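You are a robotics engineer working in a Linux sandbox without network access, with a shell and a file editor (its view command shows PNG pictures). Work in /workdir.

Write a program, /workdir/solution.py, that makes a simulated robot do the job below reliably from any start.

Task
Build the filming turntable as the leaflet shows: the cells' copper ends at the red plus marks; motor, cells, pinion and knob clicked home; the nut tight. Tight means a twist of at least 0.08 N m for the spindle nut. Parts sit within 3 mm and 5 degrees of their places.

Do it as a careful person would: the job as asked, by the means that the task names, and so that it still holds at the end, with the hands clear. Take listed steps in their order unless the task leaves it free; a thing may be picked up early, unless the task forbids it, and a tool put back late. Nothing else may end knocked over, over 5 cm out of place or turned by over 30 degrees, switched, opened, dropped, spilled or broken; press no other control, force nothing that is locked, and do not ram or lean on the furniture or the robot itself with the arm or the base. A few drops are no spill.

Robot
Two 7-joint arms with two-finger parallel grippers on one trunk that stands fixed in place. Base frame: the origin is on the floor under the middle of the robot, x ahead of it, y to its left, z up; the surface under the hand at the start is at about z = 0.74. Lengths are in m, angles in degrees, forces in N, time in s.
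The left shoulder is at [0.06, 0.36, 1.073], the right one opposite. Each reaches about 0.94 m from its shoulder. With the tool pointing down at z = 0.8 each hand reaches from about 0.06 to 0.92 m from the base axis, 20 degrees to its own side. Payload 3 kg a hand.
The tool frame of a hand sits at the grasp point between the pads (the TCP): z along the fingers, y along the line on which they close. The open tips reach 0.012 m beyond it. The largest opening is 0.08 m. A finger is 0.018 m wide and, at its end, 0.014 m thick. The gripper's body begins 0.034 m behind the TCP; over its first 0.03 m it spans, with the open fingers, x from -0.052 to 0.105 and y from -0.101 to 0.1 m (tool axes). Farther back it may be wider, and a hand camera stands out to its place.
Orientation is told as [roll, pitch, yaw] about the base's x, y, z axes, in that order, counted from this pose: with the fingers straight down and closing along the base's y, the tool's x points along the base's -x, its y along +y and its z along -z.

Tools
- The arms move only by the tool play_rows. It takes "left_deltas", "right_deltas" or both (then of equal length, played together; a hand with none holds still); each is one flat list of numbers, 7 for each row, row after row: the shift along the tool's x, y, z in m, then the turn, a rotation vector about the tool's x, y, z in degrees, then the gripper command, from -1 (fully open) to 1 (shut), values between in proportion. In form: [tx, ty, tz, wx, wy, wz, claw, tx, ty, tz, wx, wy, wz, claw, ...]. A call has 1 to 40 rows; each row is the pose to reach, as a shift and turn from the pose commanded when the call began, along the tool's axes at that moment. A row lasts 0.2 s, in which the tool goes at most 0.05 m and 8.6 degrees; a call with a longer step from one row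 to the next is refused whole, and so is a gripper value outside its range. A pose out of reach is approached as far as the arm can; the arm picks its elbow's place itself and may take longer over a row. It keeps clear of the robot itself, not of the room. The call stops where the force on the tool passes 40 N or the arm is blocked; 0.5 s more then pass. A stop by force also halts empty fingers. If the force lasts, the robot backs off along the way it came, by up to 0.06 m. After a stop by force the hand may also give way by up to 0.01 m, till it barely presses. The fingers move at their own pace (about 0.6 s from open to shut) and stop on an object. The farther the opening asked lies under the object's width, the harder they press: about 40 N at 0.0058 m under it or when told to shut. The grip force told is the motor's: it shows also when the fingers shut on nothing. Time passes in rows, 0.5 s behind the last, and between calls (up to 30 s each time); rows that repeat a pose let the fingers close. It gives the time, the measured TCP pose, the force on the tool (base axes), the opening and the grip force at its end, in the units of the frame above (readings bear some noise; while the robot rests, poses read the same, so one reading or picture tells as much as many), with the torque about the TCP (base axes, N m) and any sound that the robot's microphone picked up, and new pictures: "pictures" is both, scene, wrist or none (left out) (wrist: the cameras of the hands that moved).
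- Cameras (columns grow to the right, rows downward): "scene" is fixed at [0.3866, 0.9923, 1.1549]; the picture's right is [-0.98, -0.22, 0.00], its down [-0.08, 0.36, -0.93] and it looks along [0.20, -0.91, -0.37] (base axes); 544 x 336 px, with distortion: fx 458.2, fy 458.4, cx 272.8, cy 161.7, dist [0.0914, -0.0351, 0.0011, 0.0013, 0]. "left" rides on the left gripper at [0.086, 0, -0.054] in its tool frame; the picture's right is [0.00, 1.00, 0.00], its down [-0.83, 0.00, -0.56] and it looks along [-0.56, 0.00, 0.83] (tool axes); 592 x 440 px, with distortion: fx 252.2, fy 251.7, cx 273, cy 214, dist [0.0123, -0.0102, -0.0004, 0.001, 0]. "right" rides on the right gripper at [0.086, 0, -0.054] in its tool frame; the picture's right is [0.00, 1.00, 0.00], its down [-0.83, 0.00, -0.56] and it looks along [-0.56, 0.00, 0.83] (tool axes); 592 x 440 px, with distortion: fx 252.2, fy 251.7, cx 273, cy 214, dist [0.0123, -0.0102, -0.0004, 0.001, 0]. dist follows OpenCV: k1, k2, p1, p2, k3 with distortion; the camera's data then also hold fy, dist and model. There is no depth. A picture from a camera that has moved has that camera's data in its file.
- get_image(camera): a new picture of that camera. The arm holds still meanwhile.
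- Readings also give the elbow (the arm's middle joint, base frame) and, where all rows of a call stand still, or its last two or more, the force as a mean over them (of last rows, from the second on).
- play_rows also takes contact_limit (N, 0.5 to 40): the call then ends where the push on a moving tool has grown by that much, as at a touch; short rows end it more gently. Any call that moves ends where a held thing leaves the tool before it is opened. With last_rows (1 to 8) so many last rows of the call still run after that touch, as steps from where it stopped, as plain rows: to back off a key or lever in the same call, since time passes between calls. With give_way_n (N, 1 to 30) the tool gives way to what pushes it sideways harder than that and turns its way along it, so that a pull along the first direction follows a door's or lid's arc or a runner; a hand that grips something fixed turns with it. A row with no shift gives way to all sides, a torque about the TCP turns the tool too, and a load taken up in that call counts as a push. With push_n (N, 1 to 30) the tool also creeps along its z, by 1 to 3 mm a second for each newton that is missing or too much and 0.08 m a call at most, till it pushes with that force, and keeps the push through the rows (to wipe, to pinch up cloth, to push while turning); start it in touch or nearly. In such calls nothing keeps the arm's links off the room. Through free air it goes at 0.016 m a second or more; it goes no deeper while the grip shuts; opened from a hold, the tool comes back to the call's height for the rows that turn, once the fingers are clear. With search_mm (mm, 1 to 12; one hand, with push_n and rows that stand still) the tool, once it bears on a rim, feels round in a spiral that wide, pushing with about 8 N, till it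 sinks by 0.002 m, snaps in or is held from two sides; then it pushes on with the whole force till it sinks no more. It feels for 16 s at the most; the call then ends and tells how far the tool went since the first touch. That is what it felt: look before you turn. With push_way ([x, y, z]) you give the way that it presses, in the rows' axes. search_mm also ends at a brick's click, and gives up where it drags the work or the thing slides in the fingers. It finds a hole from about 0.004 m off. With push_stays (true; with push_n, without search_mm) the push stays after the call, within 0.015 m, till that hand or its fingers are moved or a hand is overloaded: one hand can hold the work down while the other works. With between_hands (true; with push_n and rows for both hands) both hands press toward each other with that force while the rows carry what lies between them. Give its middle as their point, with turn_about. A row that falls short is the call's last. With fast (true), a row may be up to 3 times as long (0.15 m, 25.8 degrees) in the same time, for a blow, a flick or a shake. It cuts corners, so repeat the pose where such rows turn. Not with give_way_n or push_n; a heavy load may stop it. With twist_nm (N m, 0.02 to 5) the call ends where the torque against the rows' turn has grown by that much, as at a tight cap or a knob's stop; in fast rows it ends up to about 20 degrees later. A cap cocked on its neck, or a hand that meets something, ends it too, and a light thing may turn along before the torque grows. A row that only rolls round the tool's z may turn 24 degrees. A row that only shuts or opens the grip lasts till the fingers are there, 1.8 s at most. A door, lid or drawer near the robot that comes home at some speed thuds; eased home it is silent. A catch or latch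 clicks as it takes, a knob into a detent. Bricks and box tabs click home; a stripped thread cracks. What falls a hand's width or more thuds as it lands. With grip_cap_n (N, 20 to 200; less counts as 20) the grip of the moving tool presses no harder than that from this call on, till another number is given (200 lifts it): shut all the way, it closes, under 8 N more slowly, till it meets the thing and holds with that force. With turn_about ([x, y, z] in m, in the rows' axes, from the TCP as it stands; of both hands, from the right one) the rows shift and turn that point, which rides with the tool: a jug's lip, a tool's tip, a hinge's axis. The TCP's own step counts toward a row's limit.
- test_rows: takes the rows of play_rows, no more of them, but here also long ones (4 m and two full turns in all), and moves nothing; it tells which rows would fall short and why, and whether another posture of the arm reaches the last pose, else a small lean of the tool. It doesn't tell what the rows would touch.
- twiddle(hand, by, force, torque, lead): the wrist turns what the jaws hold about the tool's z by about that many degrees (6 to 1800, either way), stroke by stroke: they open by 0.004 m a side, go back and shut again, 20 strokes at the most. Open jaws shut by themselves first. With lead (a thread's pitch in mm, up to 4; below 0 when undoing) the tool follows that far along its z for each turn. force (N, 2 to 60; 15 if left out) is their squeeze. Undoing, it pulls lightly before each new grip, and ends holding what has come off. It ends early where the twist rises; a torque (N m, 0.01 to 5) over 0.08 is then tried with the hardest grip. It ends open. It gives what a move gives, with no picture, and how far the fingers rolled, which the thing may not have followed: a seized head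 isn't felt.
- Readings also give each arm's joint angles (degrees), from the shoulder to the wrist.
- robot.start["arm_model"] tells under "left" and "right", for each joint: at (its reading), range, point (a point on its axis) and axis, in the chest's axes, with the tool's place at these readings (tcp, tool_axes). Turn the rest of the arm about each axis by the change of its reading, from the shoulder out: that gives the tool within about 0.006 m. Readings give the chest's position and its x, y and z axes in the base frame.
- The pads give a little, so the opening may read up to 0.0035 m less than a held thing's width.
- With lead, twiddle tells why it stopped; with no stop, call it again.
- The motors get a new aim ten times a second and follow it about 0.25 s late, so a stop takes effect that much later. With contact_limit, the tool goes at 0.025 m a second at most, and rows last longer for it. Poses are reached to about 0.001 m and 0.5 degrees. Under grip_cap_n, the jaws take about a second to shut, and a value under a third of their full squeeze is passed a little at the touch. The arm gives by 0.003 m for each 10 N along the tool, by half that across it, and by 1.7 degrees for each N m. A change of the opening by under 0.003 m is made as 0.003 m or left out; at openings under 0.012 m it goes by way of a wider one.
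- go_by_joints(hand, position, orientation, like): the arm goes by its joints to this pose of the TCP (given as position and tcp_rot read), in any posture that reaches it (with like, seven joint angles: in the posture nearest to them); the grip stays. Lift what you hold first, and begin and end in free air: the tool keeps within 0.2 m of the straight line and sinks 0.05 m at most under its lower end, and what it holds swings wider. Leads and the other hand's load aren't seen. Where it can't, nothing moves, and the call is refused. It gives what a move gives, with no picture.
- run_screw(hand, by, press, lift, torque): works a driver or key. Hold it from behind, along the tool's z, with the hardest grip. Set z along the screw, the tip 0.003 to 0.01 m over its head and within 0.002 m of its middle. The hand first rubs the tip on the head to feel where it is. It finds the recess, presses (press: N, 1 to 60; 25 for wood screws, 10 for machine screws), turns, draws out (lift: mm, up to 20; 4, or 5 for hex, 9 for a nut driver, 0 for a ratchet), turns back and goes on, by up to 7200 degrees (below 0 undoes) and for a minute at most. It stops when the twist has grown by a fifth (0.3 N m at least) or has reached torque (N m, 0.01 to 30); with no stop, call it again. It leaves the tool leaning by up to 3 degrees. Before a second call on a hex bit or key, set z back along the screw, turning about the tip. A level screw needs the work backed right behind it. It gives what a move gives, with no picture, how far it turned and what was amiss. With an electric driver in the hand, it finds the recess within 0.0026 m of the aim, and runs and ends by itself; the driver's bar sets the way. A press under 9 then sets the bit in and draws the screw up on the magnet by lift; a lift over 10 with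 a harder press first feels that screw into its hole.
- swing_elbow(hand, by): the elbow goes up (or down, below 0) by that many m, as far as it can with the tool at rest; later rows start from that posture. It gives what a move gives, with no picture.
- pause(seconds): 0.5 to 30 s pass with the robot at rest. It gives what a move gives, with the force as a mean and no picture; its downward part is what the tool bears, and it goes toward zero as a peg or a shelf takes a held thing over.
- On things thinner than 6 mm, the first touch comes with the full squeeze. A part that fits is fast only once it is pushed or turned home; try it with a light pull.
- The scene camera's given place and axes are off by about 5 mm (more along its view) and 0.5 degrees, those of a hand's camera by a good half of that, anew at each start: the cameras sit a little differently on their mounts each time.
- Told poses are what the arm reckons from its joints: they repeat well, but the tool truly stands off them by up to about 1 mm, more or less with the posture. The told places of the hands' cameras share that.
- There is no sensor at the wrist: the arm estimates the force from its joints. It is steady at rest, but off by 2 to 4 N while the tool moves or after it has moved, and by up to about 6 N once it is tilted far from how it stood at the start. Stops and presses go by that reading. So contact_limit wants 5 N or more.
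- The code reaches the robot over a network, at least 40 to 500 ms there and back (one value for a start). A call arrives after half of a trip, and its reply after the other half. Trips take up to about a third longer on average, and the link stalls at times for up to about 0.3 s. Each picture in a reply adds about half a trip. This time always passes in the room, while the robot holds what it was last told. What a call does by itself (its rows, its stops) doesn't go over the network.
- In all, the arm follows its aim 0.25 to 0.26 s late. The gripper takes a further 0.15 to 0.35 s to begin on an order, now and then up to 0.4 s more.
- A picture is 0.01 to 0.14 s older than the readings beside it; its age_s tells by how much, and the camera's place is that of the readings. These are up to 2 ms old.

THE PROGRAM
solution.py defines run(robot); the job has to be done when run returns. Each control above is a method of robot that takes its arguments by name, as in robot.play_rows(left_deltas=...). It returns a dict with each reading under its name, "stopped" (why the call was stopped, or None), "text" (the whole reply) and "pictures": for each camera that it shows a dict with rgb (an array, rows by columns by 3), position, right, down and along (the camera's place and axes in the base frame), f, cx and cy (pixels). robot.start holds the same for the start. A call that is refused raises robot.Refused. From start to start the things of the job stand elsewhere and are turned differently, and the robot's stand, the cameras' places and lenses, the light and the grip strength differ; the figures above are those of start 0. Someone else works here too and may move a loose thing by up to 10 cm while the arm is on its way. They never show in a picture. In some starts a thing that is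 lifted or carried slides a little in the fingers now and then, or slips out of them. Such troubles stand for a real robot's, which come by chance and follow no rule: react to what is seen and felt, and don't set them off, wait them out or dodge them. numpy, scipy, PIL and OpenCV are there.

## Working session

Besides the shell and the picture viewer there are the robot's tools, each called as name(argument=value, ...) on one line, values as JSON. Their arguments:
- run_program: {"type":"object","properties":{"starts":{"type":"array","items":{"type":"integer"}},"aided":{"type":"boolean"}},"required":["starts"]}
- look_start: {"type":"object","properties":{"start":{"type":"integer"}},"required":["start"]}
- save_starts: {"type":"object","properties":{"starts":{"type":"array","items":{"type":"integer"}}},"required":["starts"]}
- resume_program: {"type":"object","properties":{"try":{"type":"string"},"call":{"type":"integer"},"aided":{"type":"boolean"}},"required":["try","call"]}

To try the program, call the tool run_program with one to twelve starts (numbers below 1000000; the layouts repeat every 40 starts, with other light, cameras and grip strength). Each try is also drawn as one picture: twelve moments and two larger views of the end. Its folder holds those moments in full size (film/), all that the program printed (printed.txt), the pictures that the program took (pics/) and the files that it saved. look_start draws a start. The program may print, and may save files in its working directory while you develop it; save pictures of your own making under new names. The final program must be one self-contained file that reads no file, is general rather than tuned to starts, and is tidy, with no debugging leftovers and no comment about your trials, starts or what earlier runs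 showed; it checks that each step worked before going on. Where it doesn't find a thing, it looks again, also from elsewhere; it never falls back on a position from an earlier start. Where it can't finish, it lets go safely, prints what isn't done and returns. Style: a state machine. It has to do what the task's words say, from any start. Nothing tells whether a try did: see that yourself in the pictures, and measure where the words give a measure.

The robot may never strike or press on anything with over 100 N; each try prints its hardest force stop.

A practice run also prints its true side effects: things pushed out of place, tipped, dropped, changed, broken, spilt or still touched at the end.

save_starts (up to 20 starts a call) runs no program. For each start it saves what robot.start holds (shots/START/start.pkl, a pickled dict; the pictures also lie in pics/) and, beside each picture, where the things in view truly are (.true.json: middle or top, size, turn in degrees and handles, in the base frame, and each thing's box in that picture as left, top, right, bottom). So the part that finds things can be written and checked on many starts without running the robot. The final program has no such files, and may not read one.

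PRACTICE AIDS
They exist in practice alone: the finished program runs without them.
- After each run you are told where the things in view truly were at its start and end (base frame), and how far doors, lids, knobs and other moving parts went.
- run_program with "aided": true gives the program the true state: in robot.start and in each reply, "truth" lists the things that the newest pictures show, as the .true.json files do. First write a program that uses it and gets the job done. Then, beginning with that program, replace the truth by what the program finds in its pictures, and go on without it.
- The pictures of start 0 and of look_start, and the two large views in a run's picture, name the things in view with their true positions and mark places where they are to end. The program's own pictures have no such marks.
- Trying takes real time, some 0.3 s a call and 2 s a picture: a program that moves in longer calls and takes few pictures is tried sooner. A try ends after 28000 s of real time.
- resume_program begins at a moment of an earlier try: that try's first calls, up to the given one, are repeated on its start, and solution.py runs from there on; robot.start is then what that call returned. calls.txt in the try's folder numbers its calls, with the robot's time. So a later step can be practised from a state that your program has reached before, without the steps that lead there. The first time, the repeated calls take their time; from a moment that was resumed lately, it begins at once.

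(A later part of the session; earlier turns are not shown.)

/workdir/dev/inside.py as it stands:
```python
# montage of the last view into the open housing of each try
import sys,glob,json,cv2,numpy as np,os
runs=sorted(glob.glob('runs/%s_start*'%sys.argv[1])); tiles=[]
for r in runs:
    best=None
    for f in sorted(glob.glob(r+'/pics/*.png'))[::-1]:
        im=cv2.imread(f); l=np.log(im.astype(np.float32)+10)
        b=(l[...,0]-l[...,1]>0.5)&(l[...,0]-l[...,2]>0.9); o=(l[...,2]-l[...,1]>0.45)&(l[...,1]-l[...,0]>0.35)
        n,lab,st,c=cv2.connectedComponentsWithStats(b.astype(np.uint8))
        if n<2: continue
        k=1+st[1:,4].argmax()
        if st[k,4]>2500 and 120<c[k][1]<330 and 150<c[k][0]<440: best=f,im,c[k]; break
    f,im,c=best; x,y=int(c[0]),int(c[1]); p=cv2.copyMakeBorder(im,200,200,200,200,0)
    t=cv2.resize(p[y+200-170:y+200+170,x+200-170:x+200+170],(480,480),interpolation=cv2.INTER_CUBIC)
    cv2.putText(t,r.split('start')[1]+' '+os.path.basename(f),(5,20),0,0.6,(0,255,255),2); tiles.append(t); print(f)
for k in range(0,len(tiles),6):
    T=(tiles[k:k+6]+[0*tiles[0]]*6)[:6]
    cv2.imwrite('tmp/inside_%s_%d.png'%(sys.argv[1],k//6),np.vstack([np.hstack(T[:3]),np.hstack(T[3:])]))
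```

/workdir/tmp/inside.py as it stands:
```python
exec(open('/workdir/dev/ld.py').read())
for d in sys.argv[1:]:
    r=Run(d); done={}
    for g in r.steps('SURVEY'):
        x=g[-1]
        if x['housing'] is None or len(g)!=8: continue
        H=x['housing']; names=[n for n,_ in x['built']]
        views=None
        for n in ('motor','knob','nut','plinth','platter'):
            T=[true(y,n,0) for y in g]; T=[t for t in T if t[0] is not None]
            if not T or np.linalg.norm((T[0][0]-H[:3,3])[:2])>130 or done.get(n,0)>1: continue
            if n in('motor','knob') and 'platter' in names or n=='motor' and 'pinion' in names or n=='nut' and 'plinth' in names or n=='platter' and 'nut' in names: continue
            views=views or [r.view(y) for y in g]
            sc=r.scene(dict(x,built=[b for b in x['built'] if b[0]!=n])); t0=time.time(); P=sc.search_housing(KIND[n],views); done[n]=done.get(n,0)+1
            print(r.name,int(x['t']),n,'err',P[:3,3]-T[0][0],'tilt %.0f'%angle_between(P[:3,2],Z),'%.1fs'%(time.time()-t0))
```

run_program(starts=[459,480,481,482,483,484,485,486,487,504,505,507])

```text
start 459: the program ran to its end; ended at 1078 s after 524 calls; force stops 0; side effects: none; picture: runs/056_start459/film.png
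truly, at the start (base frame, m): small gear middle [0.457, -0.204, 0.746], turned -134.0 degrees; large gear middle [0.741, -0.29, 0.755], turned 115.0 degrees; orange roller middle [0.775, -0.048, 0.756], turned 28.0 degrees; orange roller middle [0.739, 0.0, 0.756], turned 5.0 degrees; orange roller middle [0.751, 0.082, 0.756], turned 102.0 degrees; black platter middle [0.677, 0.413, 0.76], turned -27.0 degrees; display plinth middle [0.743, -0.145, 0.764], turned -157.0 degrees; gear motor middle [0.445, -0.107, 0.753], turned 61.0 degrees; green cell middle [0.457, 0.246, 0.747], turned 8.0 degrees; green cell middle [0.595, 0.21, 0.759], turned -90.0 degrees; brass pinion middle [0.62, -0.105, 0.759], turned -90.0 degrees; speed knob middle [0.459, -0.281, 0.748], turned -151.0 degrees; spindle nut middle [0.643, -0.296, 0.754], turned -145.0 degrees; turntable housing middle [0.607, 0.045, 0.78], turned -90.0 degrees; blue kit board middle [0.655, 0.045, 0.753], turned -90.0 degrees; turntable leaflet middle [0.929, 0.063, 0.873], turned -91.0 degrees
truly, at the end (base frame, m): black platter middle [0.625, 0.045, 0.794], turned 62.0 degrees; display plinth middle [0.625, 0.044, 0.806], turned -56.0 degrees; speed knob middle [0.517, 0.046, 0.778], turned -152.0 degrees; spindle nut middle [0.625, 0.045, 0.809], turned -25.0 degrees
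Setback: the nut is not tight
Setback: the right hand did not get there: stopped in row 6 (right hand): the held thing left the tool; the commanded pose is now the measured one
Setback: the plinth is not where it was
The turntable is built.

start 480: the program ran to its end; ended at 1098 s after 504 calls; force stops 0; side effects: none; picture: runs/056_start480/film.png
truly, at the start (base frame, m): small gear middle [0.499, -0.08, 0.746], turned -61.0 degrees; large gear middle [0.775, -0.239, 0.755], turned 156.0 degrees; orange roller middle [0.835, 0.084, 0.756], turned -89.0 degrees; orange roller middle [0.754, 0.226, 0.756], turned -141.0 degrees; orange roller middle [0.798, 0.186, 0.756], turned 147.0 degrees; black platter middle [0.741, 0.424, 0.763], turned -105.0 degrees; display plinth middle [0.804, -0.086, 0.764], turned -52.0 degrees; gear motor middle [0.623, -0.044, 0.761], turned 158.0 degrees; green cell middle [0.522, 0.332, 0.752], turned -176.0 degrees; green cell middle [0.645, 0.26, 0.759], turned -90.0 degrees; brass pinion middle [0.67, -0.055, 0.759], turned -90.0 degrees; speed knob middle [0.618, -0.295, 0.756], turned -96.0 degrees; spindle nut middle [0.685, -0.312, 0.751], turned -20.0 degrees; turntable housing middle [0.657, 0.095, 0.78], turned -90.0 degrees; blue kit board middle [0.705, 0.095, 0.753], turned -90.0 degrees
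truly, at the end (base frame, m): black platter middle [0.672, 0.097, 0.794], turned -145.0 degrees; display plinth middle [0.673, 0.097, 0.806], turned -31.0 degrees; speed knob middle [0.565, 0.095, 0.778], turned -95.0 degrees; spindle nut middle [0.673, 0.097, 0.809], turned 88.0 degrees
Setback: the motor is not where it was
The turntable is built.

start 481: the program ran to its end; ended at 1132 s after 564 calls; force stops 0; side effects: none; picture: runs/056_start481/film.png
truly, at the start (base frame, m): small gear middle [0.544, -0.158, 0.754], turned 116.0 degrees; large gear middle [0.68, -0.13, 0.762], turned -90.0 degrees; orange roller middle [0.715, 0.291, 0.756], turned -104.0 degrees; orange roller middle [0.805, 0.282, 0.756], turned -52.0 degrees; orange roller middle [0.821, 0.054, 0.756], turned -176.0 degrees; black platter middle [0.812, 0.428, 0.76], turned 97.0 degrees; display plinth middle [0.779, -0.115, 0.764], turned 96.0 degrees; gear motor middle [0.608, -0.081, 0.761], turned 136.0 degrees; green cell middle [0.589, 0.228, 0.755], turned 2.0 degrees; green cell middle [0.645, 0.26, 0.759], turned -90.0 degrees; brass pinion middle [0.67, -0.055, 0.759], turned -90.0 degrees; speed knob middle [0.623, -0.281, 0.756], turned -8.0 degrees; spindle nut middle [0.727, -0.235, 0.754], turned 25.0 degrees; turntable housing middle [0.657, 0.095, 0.78], turned -90.0 degrees; blue kit board middle [0.705, 0.095, 0.753], turned -90.0 degrees
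truly, at the end (base frame, m): black platter middle [0.675, 0.091, 0.794], turned 33.0 degrees; display plinth middle [0.675, 0.091, 0.806], turned 110.0 degrees; speed knob middle [0.567, 0.098, 0.778], turned -12.0 degrees; spindle nut middle [0.675, 0.092, 0.809], turned 102.0 degrees
Setback: the left hand did not get there: stopped in row 9 (left hand): the held thing left the tool; the commanded pose is now the measured one
Setback: the plinth is not where it was
The turntable is built.

start 482: the program ran to its end; ended at 1054 s after 496 calls; force stops 0; side effects: none; picture: runs/056_start482/film.png
truly, at the start (base frame, m): small gear middle [0.519, -0.205, 0.746], turned 0.0 degrees; large gear middle [0.797, -0.293, 0.755], turned -39.0 degrees; orange roller middle [0.783, 0.145, 0.756], turned -55.0 degrees; orange roller middle [0.831, -0.071, 0.756], turned 34.0 degrees; orange roller middle [0.826, 0.068, 0.756], turned -124.0 degrees; black platter middle [0.732, 0.383, 0.758], turned -59.0 degrees; display plinth middle [0.752, -0.145, 0.764], turned 98.0 degrees; gear motor middle [0.463, -0.16, 0.753], turned -36.0 degrees; green cell middle [0.563, 0.178, 0.755], turned -32.0 degrees; green cell middle [0.645, 0.16, 0.759], turned -90.0 degrees; brass pinion middle [0.67, -0.155, 0.759], turned -90.0 degrees; speed knob middle [0.633, -0.402, 0.756], turned 60.0 degrees; spindle nut middle [0.722, -0.376, 0.754], turned -135.0 degrees; turntable housing middle [0.657, -0.005, 0.78], turned -90.0 degrees; blue kit board middle [0.705, -0.005, 0.753], turned -90.0 degrees
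truly, at the end (base frame, m): black platter middle [0.672, -0.005, 0.794], turned -103.0 degrees; display plinth middle [0.672, -0.005, 0.806], turned 128.0 degrees; speed knob middle [0.565, -0.006, 0.778], turned 61.0 degrees; spindle nut middle [0.673, -0.004, 0.809], turned 38.0 degrees
Setback: no good grip on the small gear
Setback: the small gear is not where it was
The turntable is built.

start 483: the program ran to its end; ended at 1103 s after 434 calls; force stops 0; side effects: none; picture: runs/056_start483/film.png
truly, at the start (base frame, m): small gear middle [0.595, -0.209, 0.754], turned 85.0 degrees; large gear middle [0.77, -0.28, 0.755], turned 29.0 degrees; orange roller middle [0.819, 0.042, 0.756], turned -61.0 degrees; orange roller middle [0.776, 0.248, 0.756], turned 160.0 degrees; orange roller middle [0.682, 0.199, 0.756], turned -28.0 degrees; black platter middle [0.794, 0.404, 0.761], turned -120.0 degrees; display plinth middle [0.829, -0.117, 0.764], turned -17.0 degrees; gear motor middle [0.433, -0.18, 0.753], turned -120.0 degrees; green cell middle [0.559, 0.281, 0.755], turned -4.0 degrees; green cell middle [0.645, 0.21, 0.759], turned -90.0 degrees; brass pinion middle [0.67, -0.105, 0.759], turned -90.0 degrees; speed knob middle [0.562, -0.274, 0.756], turned -5.0 degrees; spindle nut middle [0.673, -0.344, 0.754], turned -131.0 degrees; turntable housing middle [0.657, 0.045, 0.78], turned -90.0 degrees; blue kit board middle [0.705, 0.045, 0.753], turned -90.0 degrees
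truly, at the end (base frame, m): black platter middle [0.674, 0.045, 0.794], turned -143.0 degrees; display plinth middle [0.674, 0.044, 0.806], turned 3.0 degrees; speed knob middle [0.566, 0.045, 0.778], turned -5.0 degrees
The turntable is built.

start 484: the program ran to its end; ended at 1120 s after 466 calls; force stops 0; side effects: none; picture: runs/056_start484/film.png
truly, at the start (base frame, m): small gear middle [0.583, -0.179, 0.754], turned -135.0 degrees; large gear middle [0.687, -0.216, 0.759], turned 38.0 degrees; orange roller middle [0.772, 0.163, 0.756], turned 41.0 degrees; orange roller middle [0.806, 0.055, 0.756], turned 45.0 degrees; orange roller middle [0.68, 0.192, 0.756], turned -69.0 degrees; black platter middle [0.735, 0.383, 0.763], turned -164.0 degrees; display plinth middle [0.821, -0.157, 0.764], turned -19.0 degrees; gear motor middle [0.586, -0.089, 0.761], turned 2.0 degrees; green cell middle [0.512, 0.235, 0.747], turned 35.0 degrees; green cell middle [0.645, 0.21, 0.759], turned -90.0 degrees; brass pinion middle [0.67, -0.105, 0.759], turned -90.0 degrees; speed knob middle [0.543, -0.288, 0.756], turned 165.0 degrees; spindle nut middle [0.725, -0.299, 0.754], turned 70.0 degrees; turntable housing middle [0.657, 0.045, 0.78], turned -90.0 degrees; blue kit board middle [0.705, 0.045, 0.753], turned -90.0 degrees
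truly, at the end (base frame, m): black platter middle [0.673, 0.045, 0.794], turned -154.0 degrees; display plinth middle [0.673, 0.045, 0.806], turned 18.0 degrees; speed knob middle [0.565, 0.044, 0.778], turned 165.0 degrees
Setback: the roller is not where it was
The turntable is built.

start 485: the program ran to its end; ended at 1344 s after 529 calls; force stops 0; side effects: none; picture: runs/056_start485/film.png
truly, at the start (base frame, m): small gear middle [0.476, -0.119, 0.75], turned 140.0 degrees; large gear middle [0.737, -0.23, 0.755], turned -82.0 degrees; orange roller middle [0.721, 0.213, 0.756], turned -145.0 degrees; orange roller middle [0.781, 0.141, 0.756], turned -48.0 degrees; orange roller middle [0.765, 0.085, 0.756], turned -103.0 degrees; black platter middle [0.64, 0.475, 0.759], turned 44.0 degrees; display plinth middle [0.75, -0.077, 0.764], turned 171.0 degrees; gear motor middle [0.544, -0.103, 0.761], turned -167.0 degrees; green cell middle [0.564, 0.281, 0.755], turned -99.0 degrees; green cell middle [0.595, 0.26, 0.759], turned -90.0 degrees; brass pinion middle [0.62, -0.055, 0.759], turned -90.0 degrees; speed knob middle [0.511, -0.258, 0.756], turned 28.0 degrees; spindle nut middle [0.612, -0.112, 0.754], turned -98.0 degrees; turntable housing middle [0.607, 0.095, 0.78], turned -90.0 degrees; blue kit board middle [0.655, 0.095, 0.753], turned -90.0 degrees; turntable leaflet middle [0.925, 0.095, 0.873], turned -90.0 degrees
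truly, at the end (base frame, m): black platter middle [0.624, 0.093, 0.794], turned 22.0 degrees; display plinth middle [0.623, 0.093, 0.806], turned 64.0 degrees; speed knob middle [0.516, 0.095, 0.778], turned -103.0 degrees
Setback: the plinth is not where it was
The turntable is built.

start 486: the program ran to its end; ended at 980 s after 470 calls; force stops 0; side effects: none; picture: runs/056_start486/film.png
truly, at the start (base frame, m): small gear middle [0.527, -0.209, 0.754], turned -84.0 degrees; large gear middle [0.661, -0.43, 0.755], turned -97.0 degrees; orange roller middle [0.795, 0.152, 0.756], turned 136.0 degrees; orange roller middle [0.786, -0.012, 0.756], turned -62.0 degrees; orange roller middle [0.767, -0.072, 0.756], turned 156.0 degrees; black platter middle [0.71, 0.3, 0.762], turned 92.0 degrees; display plinth middle [0.756, -0.258, 0.764], turned 127.0 degrees; gear motor middle [0.433, -0.172, 0.753], turned -9.0 degrees; green cell middle [0.524, 0.197, 0.755], turned 111.0 degrees; green cell middle [0.58, 0.18, 0.755], turned -127.0 degrees; brass pinion middle [0.62, -0.205, 0.759], turned -90.0 degrees; speed knob middle [0.569, -0.4, 0.756], turned 11.0 degrees; spindle nut middle [0.645, -0.358, 0.754], turned -176.0 degrees; turntable housing middle [0.607, -0.055, 0.78], turned -90.0 degrees; blue kit board middle [0.655, -0.055, 0.753], turned -90.0 degrees
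truly, at the end (base frame, m): black platter middle [0.624, -0.056, 0.794], turned 42.0 degrees; display plinth middle [0.623, -0.056, 0.806], turned 157.0 degrees; speed knob middle [0.516, -0.055, 0.778], turned 11.0 degrees; spindle nut middle [0.624, -0.056, 0.809], turned -125.0 degrees
Setback: the right hand did not get there: stopped in row 7 (right hand): the held thing left the tool; the commanded pose is now the measured one
The turntable is built.

start 487: the program ran to its end; ended at 1111 s after 484 calls; force stops 0; side effects: none; picture: runs/056_start487/film.png
truly, at the start (base frame, m): small gear middle [0.466, -0.254, 0.746], turned 139.0 degrees; large gear middle [0.68, -0.377, 0.755], turned -144.0 degrees; orange roller middle [0.758, 0.04, 0.756], turned -108.0 degrees; orange roller middle [0.764, -0.107, 0.756], turned -89.0 degrees; orange roller middle [0.756, 0.08, 0.756], turned 14.0 degrees; black platter middle [0.665, 0.374, 0.759], turned -166.0 degrees; display plinth middle [0.722, -0.181, 0.764], turned 22.0 degrees; gear motor middle [0.479, 0.149, 0.757], turned -65.0 degrees; green cell middle [0.504, 0.207, 0.755], turned -67.0 degrees; green cell middle [0.603, 0.165, 0.755], turned -179.0 degrees; brass pinion middle [0.62, -0.155, 0.759], turned -90.0 degrees; speed knob middle [0.48, -0.35, 0.752], turned 85.0 degrees; spindle nut middle [0.692, -0.277, 0.754], turned -133.0 degrees; turntable housing middle [0.607, -0.005, 0.78], turned -90.0 degrees; blue kit board middle [0.655, -0.005, 0.753], turned -90.0 degrees
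truly, at the end (base frame, m): black platter middle [0.623, -0.007, 0.794], turned -137.0 degrees; display plinth middle [0.623, -0.006, 0.806], turned 39.0 degrees; speed knob middle [0.515, -0.005, 0.778], turned 84.0 degrees; spindle nut middle [0.623, -0.007, 0.809], turned -37.0 degrees
The turntable is built.

start 504: the program ran to its end; ended at 1046 s after 466 calls; force stops 0; side effects: none; picture: runs/056_start504/film.png
truly, at the start (base frame, m): small gear middle [0.629, -0.148, 0.754], turned 41.0 degrees; large gear middle [0.744, -0.304, 0.755], turned -155.0 degrees; orange roller middle [0.703, 0.118, 0.756], turned 145.0 degrees; orange roller middle [0.832, 0.018, 0.756], turned -97.0 degrees; orange roller middle [0.85, 0.163, 0.756], turned 73.0 degrees; black platter middle [0.768, 0.35, 0.762], turned 99.0 degrees; display plinth middle [0.782, -0.2, 0.764], turned -118.0 degrees; gear motor middle [0.547, -0.255, 0.761], turned 75.0 degrees; green cell middle [0.479, 0.075, 0.747], turned -47.0 degrees; green cell middle [0.645, 0.16, 0.759], turned -90.0 degrees; brass pinion middle [0.67, -0.155, 0.759], turned -90.0 degrees; speed knob middle [0.564, -0.331, 0.756], turned -131.0 degrees; spindle nut middle [0.695, -0.4, 0.754], turned 105.0 degrees; turntable housing middle [0.657, -0.005, 0.78], turned -90.0 degrees; blue kit board middle [0.705, -0.005, 0.753], turned -90.0 degrees
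truly, at the end (base frame, m): black platter middle [0.675, -0.007, 0.794], turned 119.0 degrees; display plinth middle [0.675, -0.007, 0.806], turned -109.0 degrees; speed knob middle [0.567, -0.006, 0.778], turned -131.0 degrees; spindle nut middle [0.675, -0.007, 0.809], turned 170.0 degrees
The turntable is built.

start 505: the program ran to its end; ended at 1110 s after 472 calls; force stops 0; side effects: none; picture: runs/056_start505/film.png
truly, at the start (base frame, m): small gear middle [0.475, -0.083, 0.746], turned 13.0 degrees; large gear middle [0.698, -0.258, 0.755], turned -170.0 degrees; orange roller middle [0.781, 0.098, 0.756], turned -38.0 degrees; orange roller middle [0.794, 0.2, 0.756], turned -156.0 degrees; orange roller middle [0.771, 0.009, 0.756], turned 130.0 degrees; black platter middle [0.648, 0.399, 0.762], turned 31.0 degrees; display plinth middle [0.68, -0.13, 0.764], turned -111.0 degrees; gear motor middle [0.51, -0.179, 0.761], turned -9.0 degrees; green cell middle [0.477, 0.255, 0.747], turned -83.0 degrees; green cell middle [0.569, 0.165, 0.755], turned 22.0 degrees; brass pinion middle [0.62, -0.105, 0.759], turned -90.0 degrees; speed knob middle [0.52, -0.334, 0.756], turned -11.0 degrees; spindle nut middle [0.693, -0.327, 0.754], turned 24.0 degrees; turntable housing middle [0.607, 0.045, 0.78], turned -90.0 degrees; blue kit board middle [0.655, 0.045, 0.753], turned -90.0 degrees
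truly, at the end (base frame, m): black platter middle [0.625, 0.045, 0.794], turned 53.0 degrees; display plinth middle [0.625, 0.044, 0.806], turned -52.0 degrees; speed knob middle [0.516, 0.045, 0.778], turned -140.0 degrees; spindle nut middle [0.624, 0.045, 0.809], turned 160.0 degrees
The turntable is built.

start 507: the program ran to its end; ended at 1098 s after 489 calls; force stops 0; side effects: none; picture: runs/056_start507/film.png
truly, at the start (base frame, m): small gear middle [0.568, -0.158, 0.754], turned 54.0 degrees; large gear middle [0.713, -0.207, 0.755], turned 86.0 degrees; orange roller middle [0.76, 0.013, 0.756], turned 46.0 degrees; orange roller middle [0.771, 0.117, 0.756], turned -162.0 degrees; orange roller middle [0.775, 0.186, 0.756], turned -55.0 degrees; black platter middle [0.749, 0.445, 0.761], turned -86.0 degrees; display plinth middle [0.72, -0.105, 0.764], turned -90.0 degrees; gear motor middle [0.41, -0.047, 0.753], turned 19.0 degrees; green cell middle [0.511, 0.332, 0.755], turned 148.0 degrees; green cell middle [0.596, 0.331, 0.755], turned 154.0 degrees; brass pinion middle [0.62, -0.055, 0.759], turned -90.0 degrees; speed knob middle [0.575, -0.243, 0.756], turned 48.0 degrees; spindle nut middle [0.804, -0.157, 0.754], turned 171.0 degrees; turntable housing middle [0.607, 0.095, 0.78], turned -90.0 degrees; blue kit board middle [0.655, 0.095, 0.753], turned -90.0 degrees; turntable leaflet middle [0.933, 0.102, 0.873], turned -90.0 degrees
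truly, at the end (base frame, m): black platter middle [0.624, 0.093, 0.794], turned 133.0 degrees; display plinth middle [0.625, 0.093, 0.806], turned 79.0 degrees; speed knob middle [0.516, 0.094, 0.778], turned 48.0 degrees
The turntable is built.
```

```bash
cd /workdir; cmp solution.py runs/056_start507/solution.py && echo same; python3 dev/inside.py 056 >/dev/null; python3 - <<'E'
import cv2,glob,numpy as np
T=[]
for r in sorted(glob.glob('runs/056_start*')):
    im=cv2.imread(r+'/film.png')[602:,:640]; t=cv2.resize(im,(480,298)); cv2.putText(t,r[-3:],(5,24),0,0.8,(0,0,255),2); T.append(t)
cv2.imwrite('tmp/ends_056.png',np.vstack([np.hstack(T[i:i+4]) for i in range(0,12,4)]))
cv2.imwrite('tmp/inside_055.png',cv2.resize(np.hstack([cv2.imread('tmp/inside_055_%d.png'%k) for k in (0,1)]),None,fx=0.68,fy=0.68,interpolation=cv2.INTER_AREA))
E
```

```text
same
```

View /workdir/tmp/inside_056_0.png

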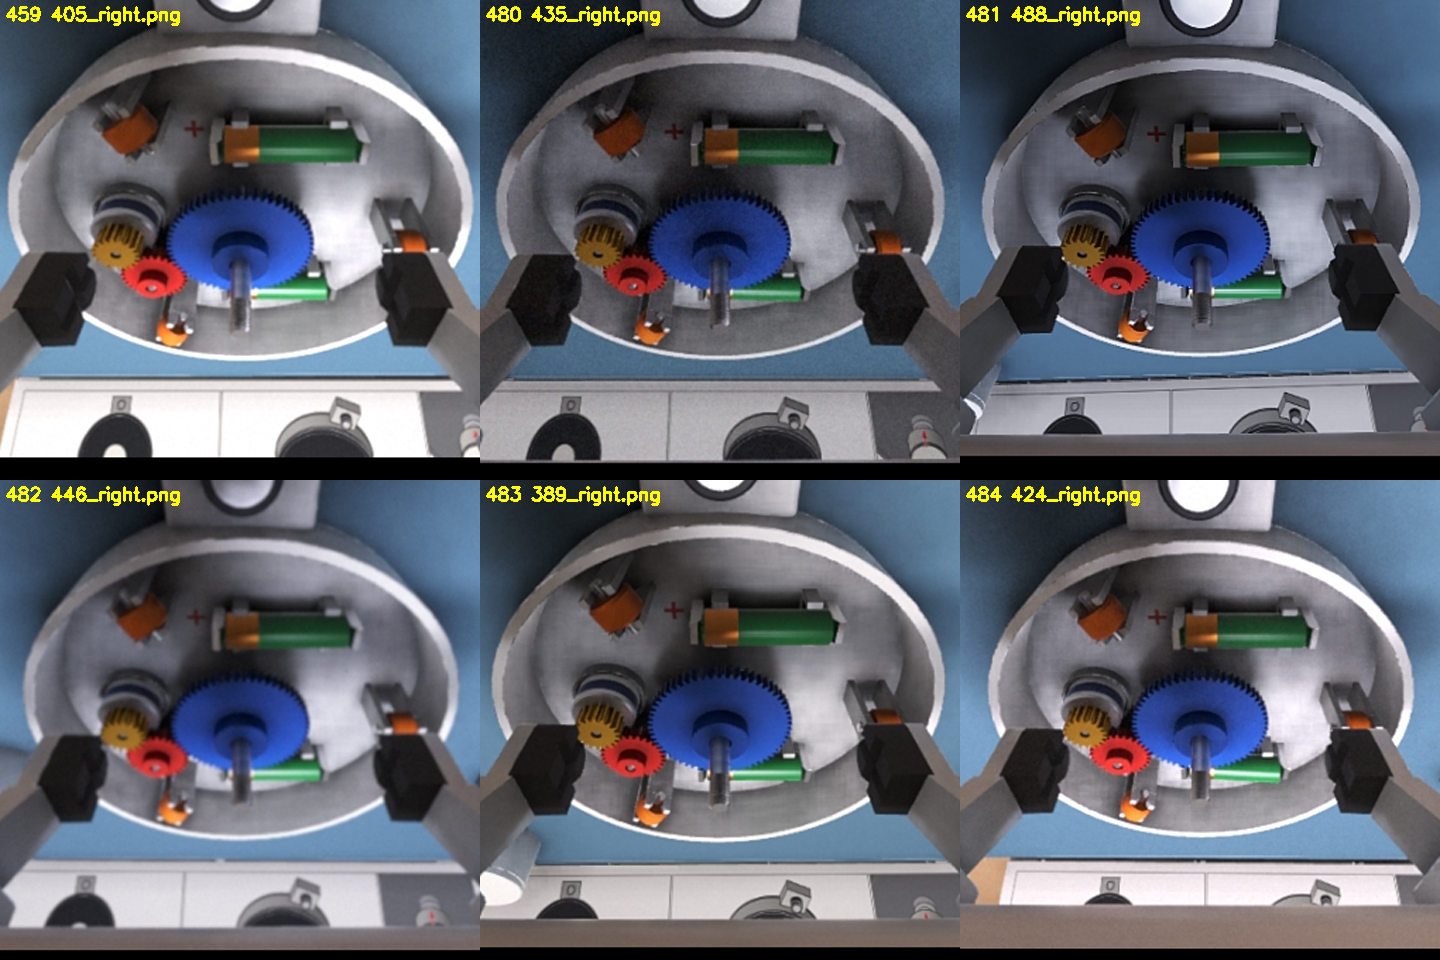

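View /workdir/tmp/inside_056_1.png

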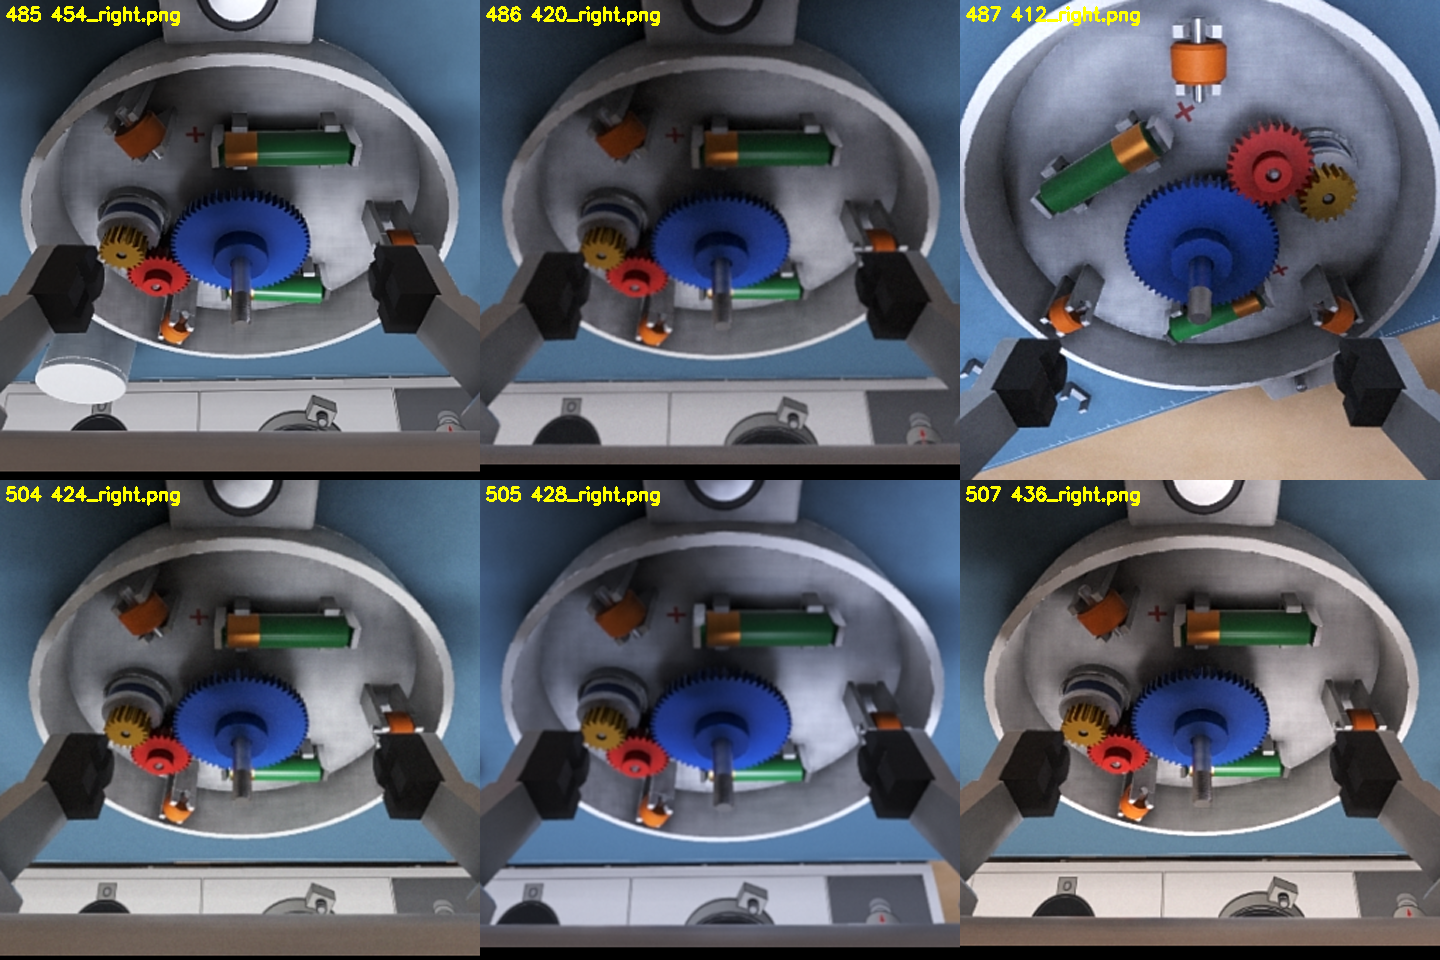

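View /workdir/tmp/ends_056.png

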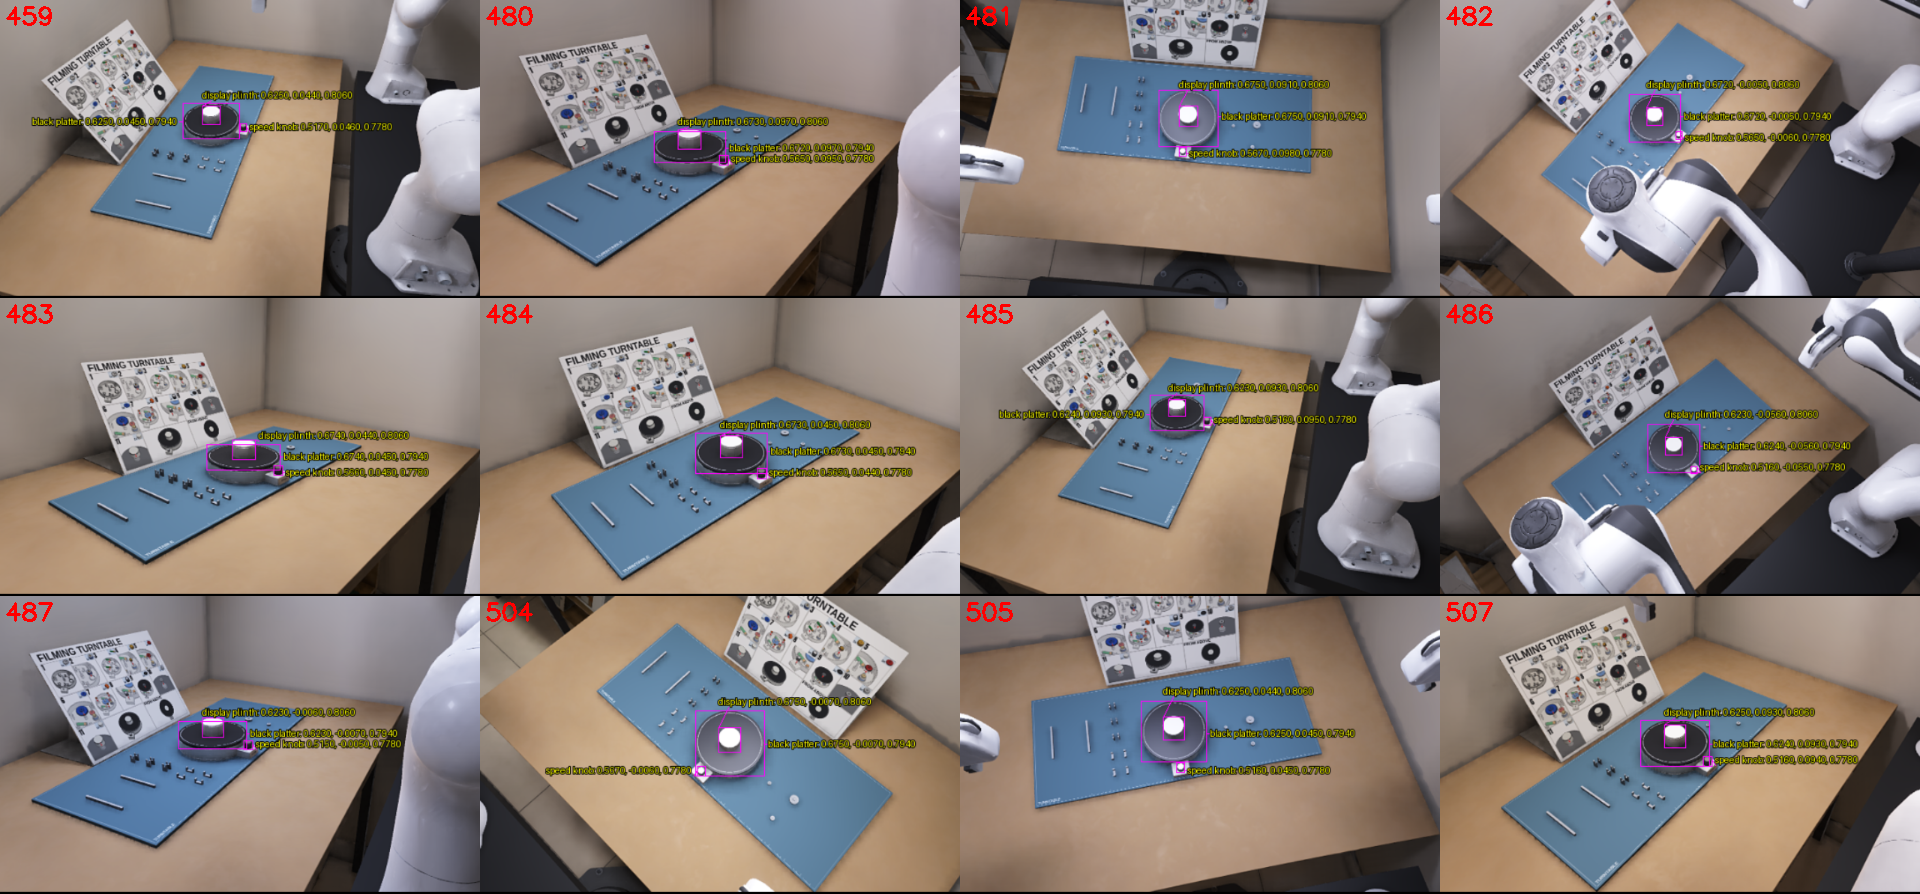

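View /workdir/tmp/inside_055.png

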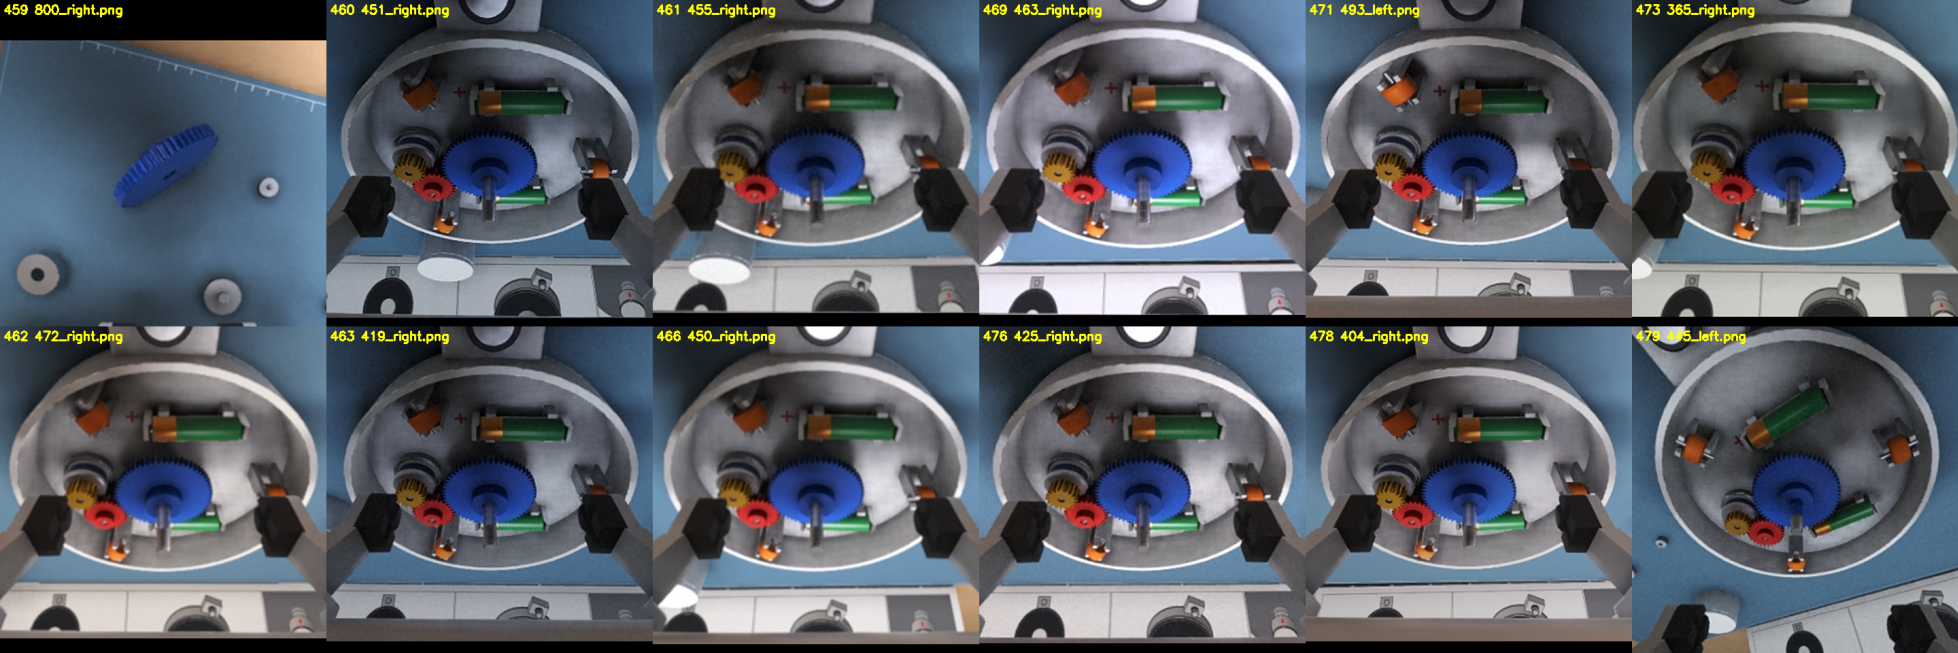

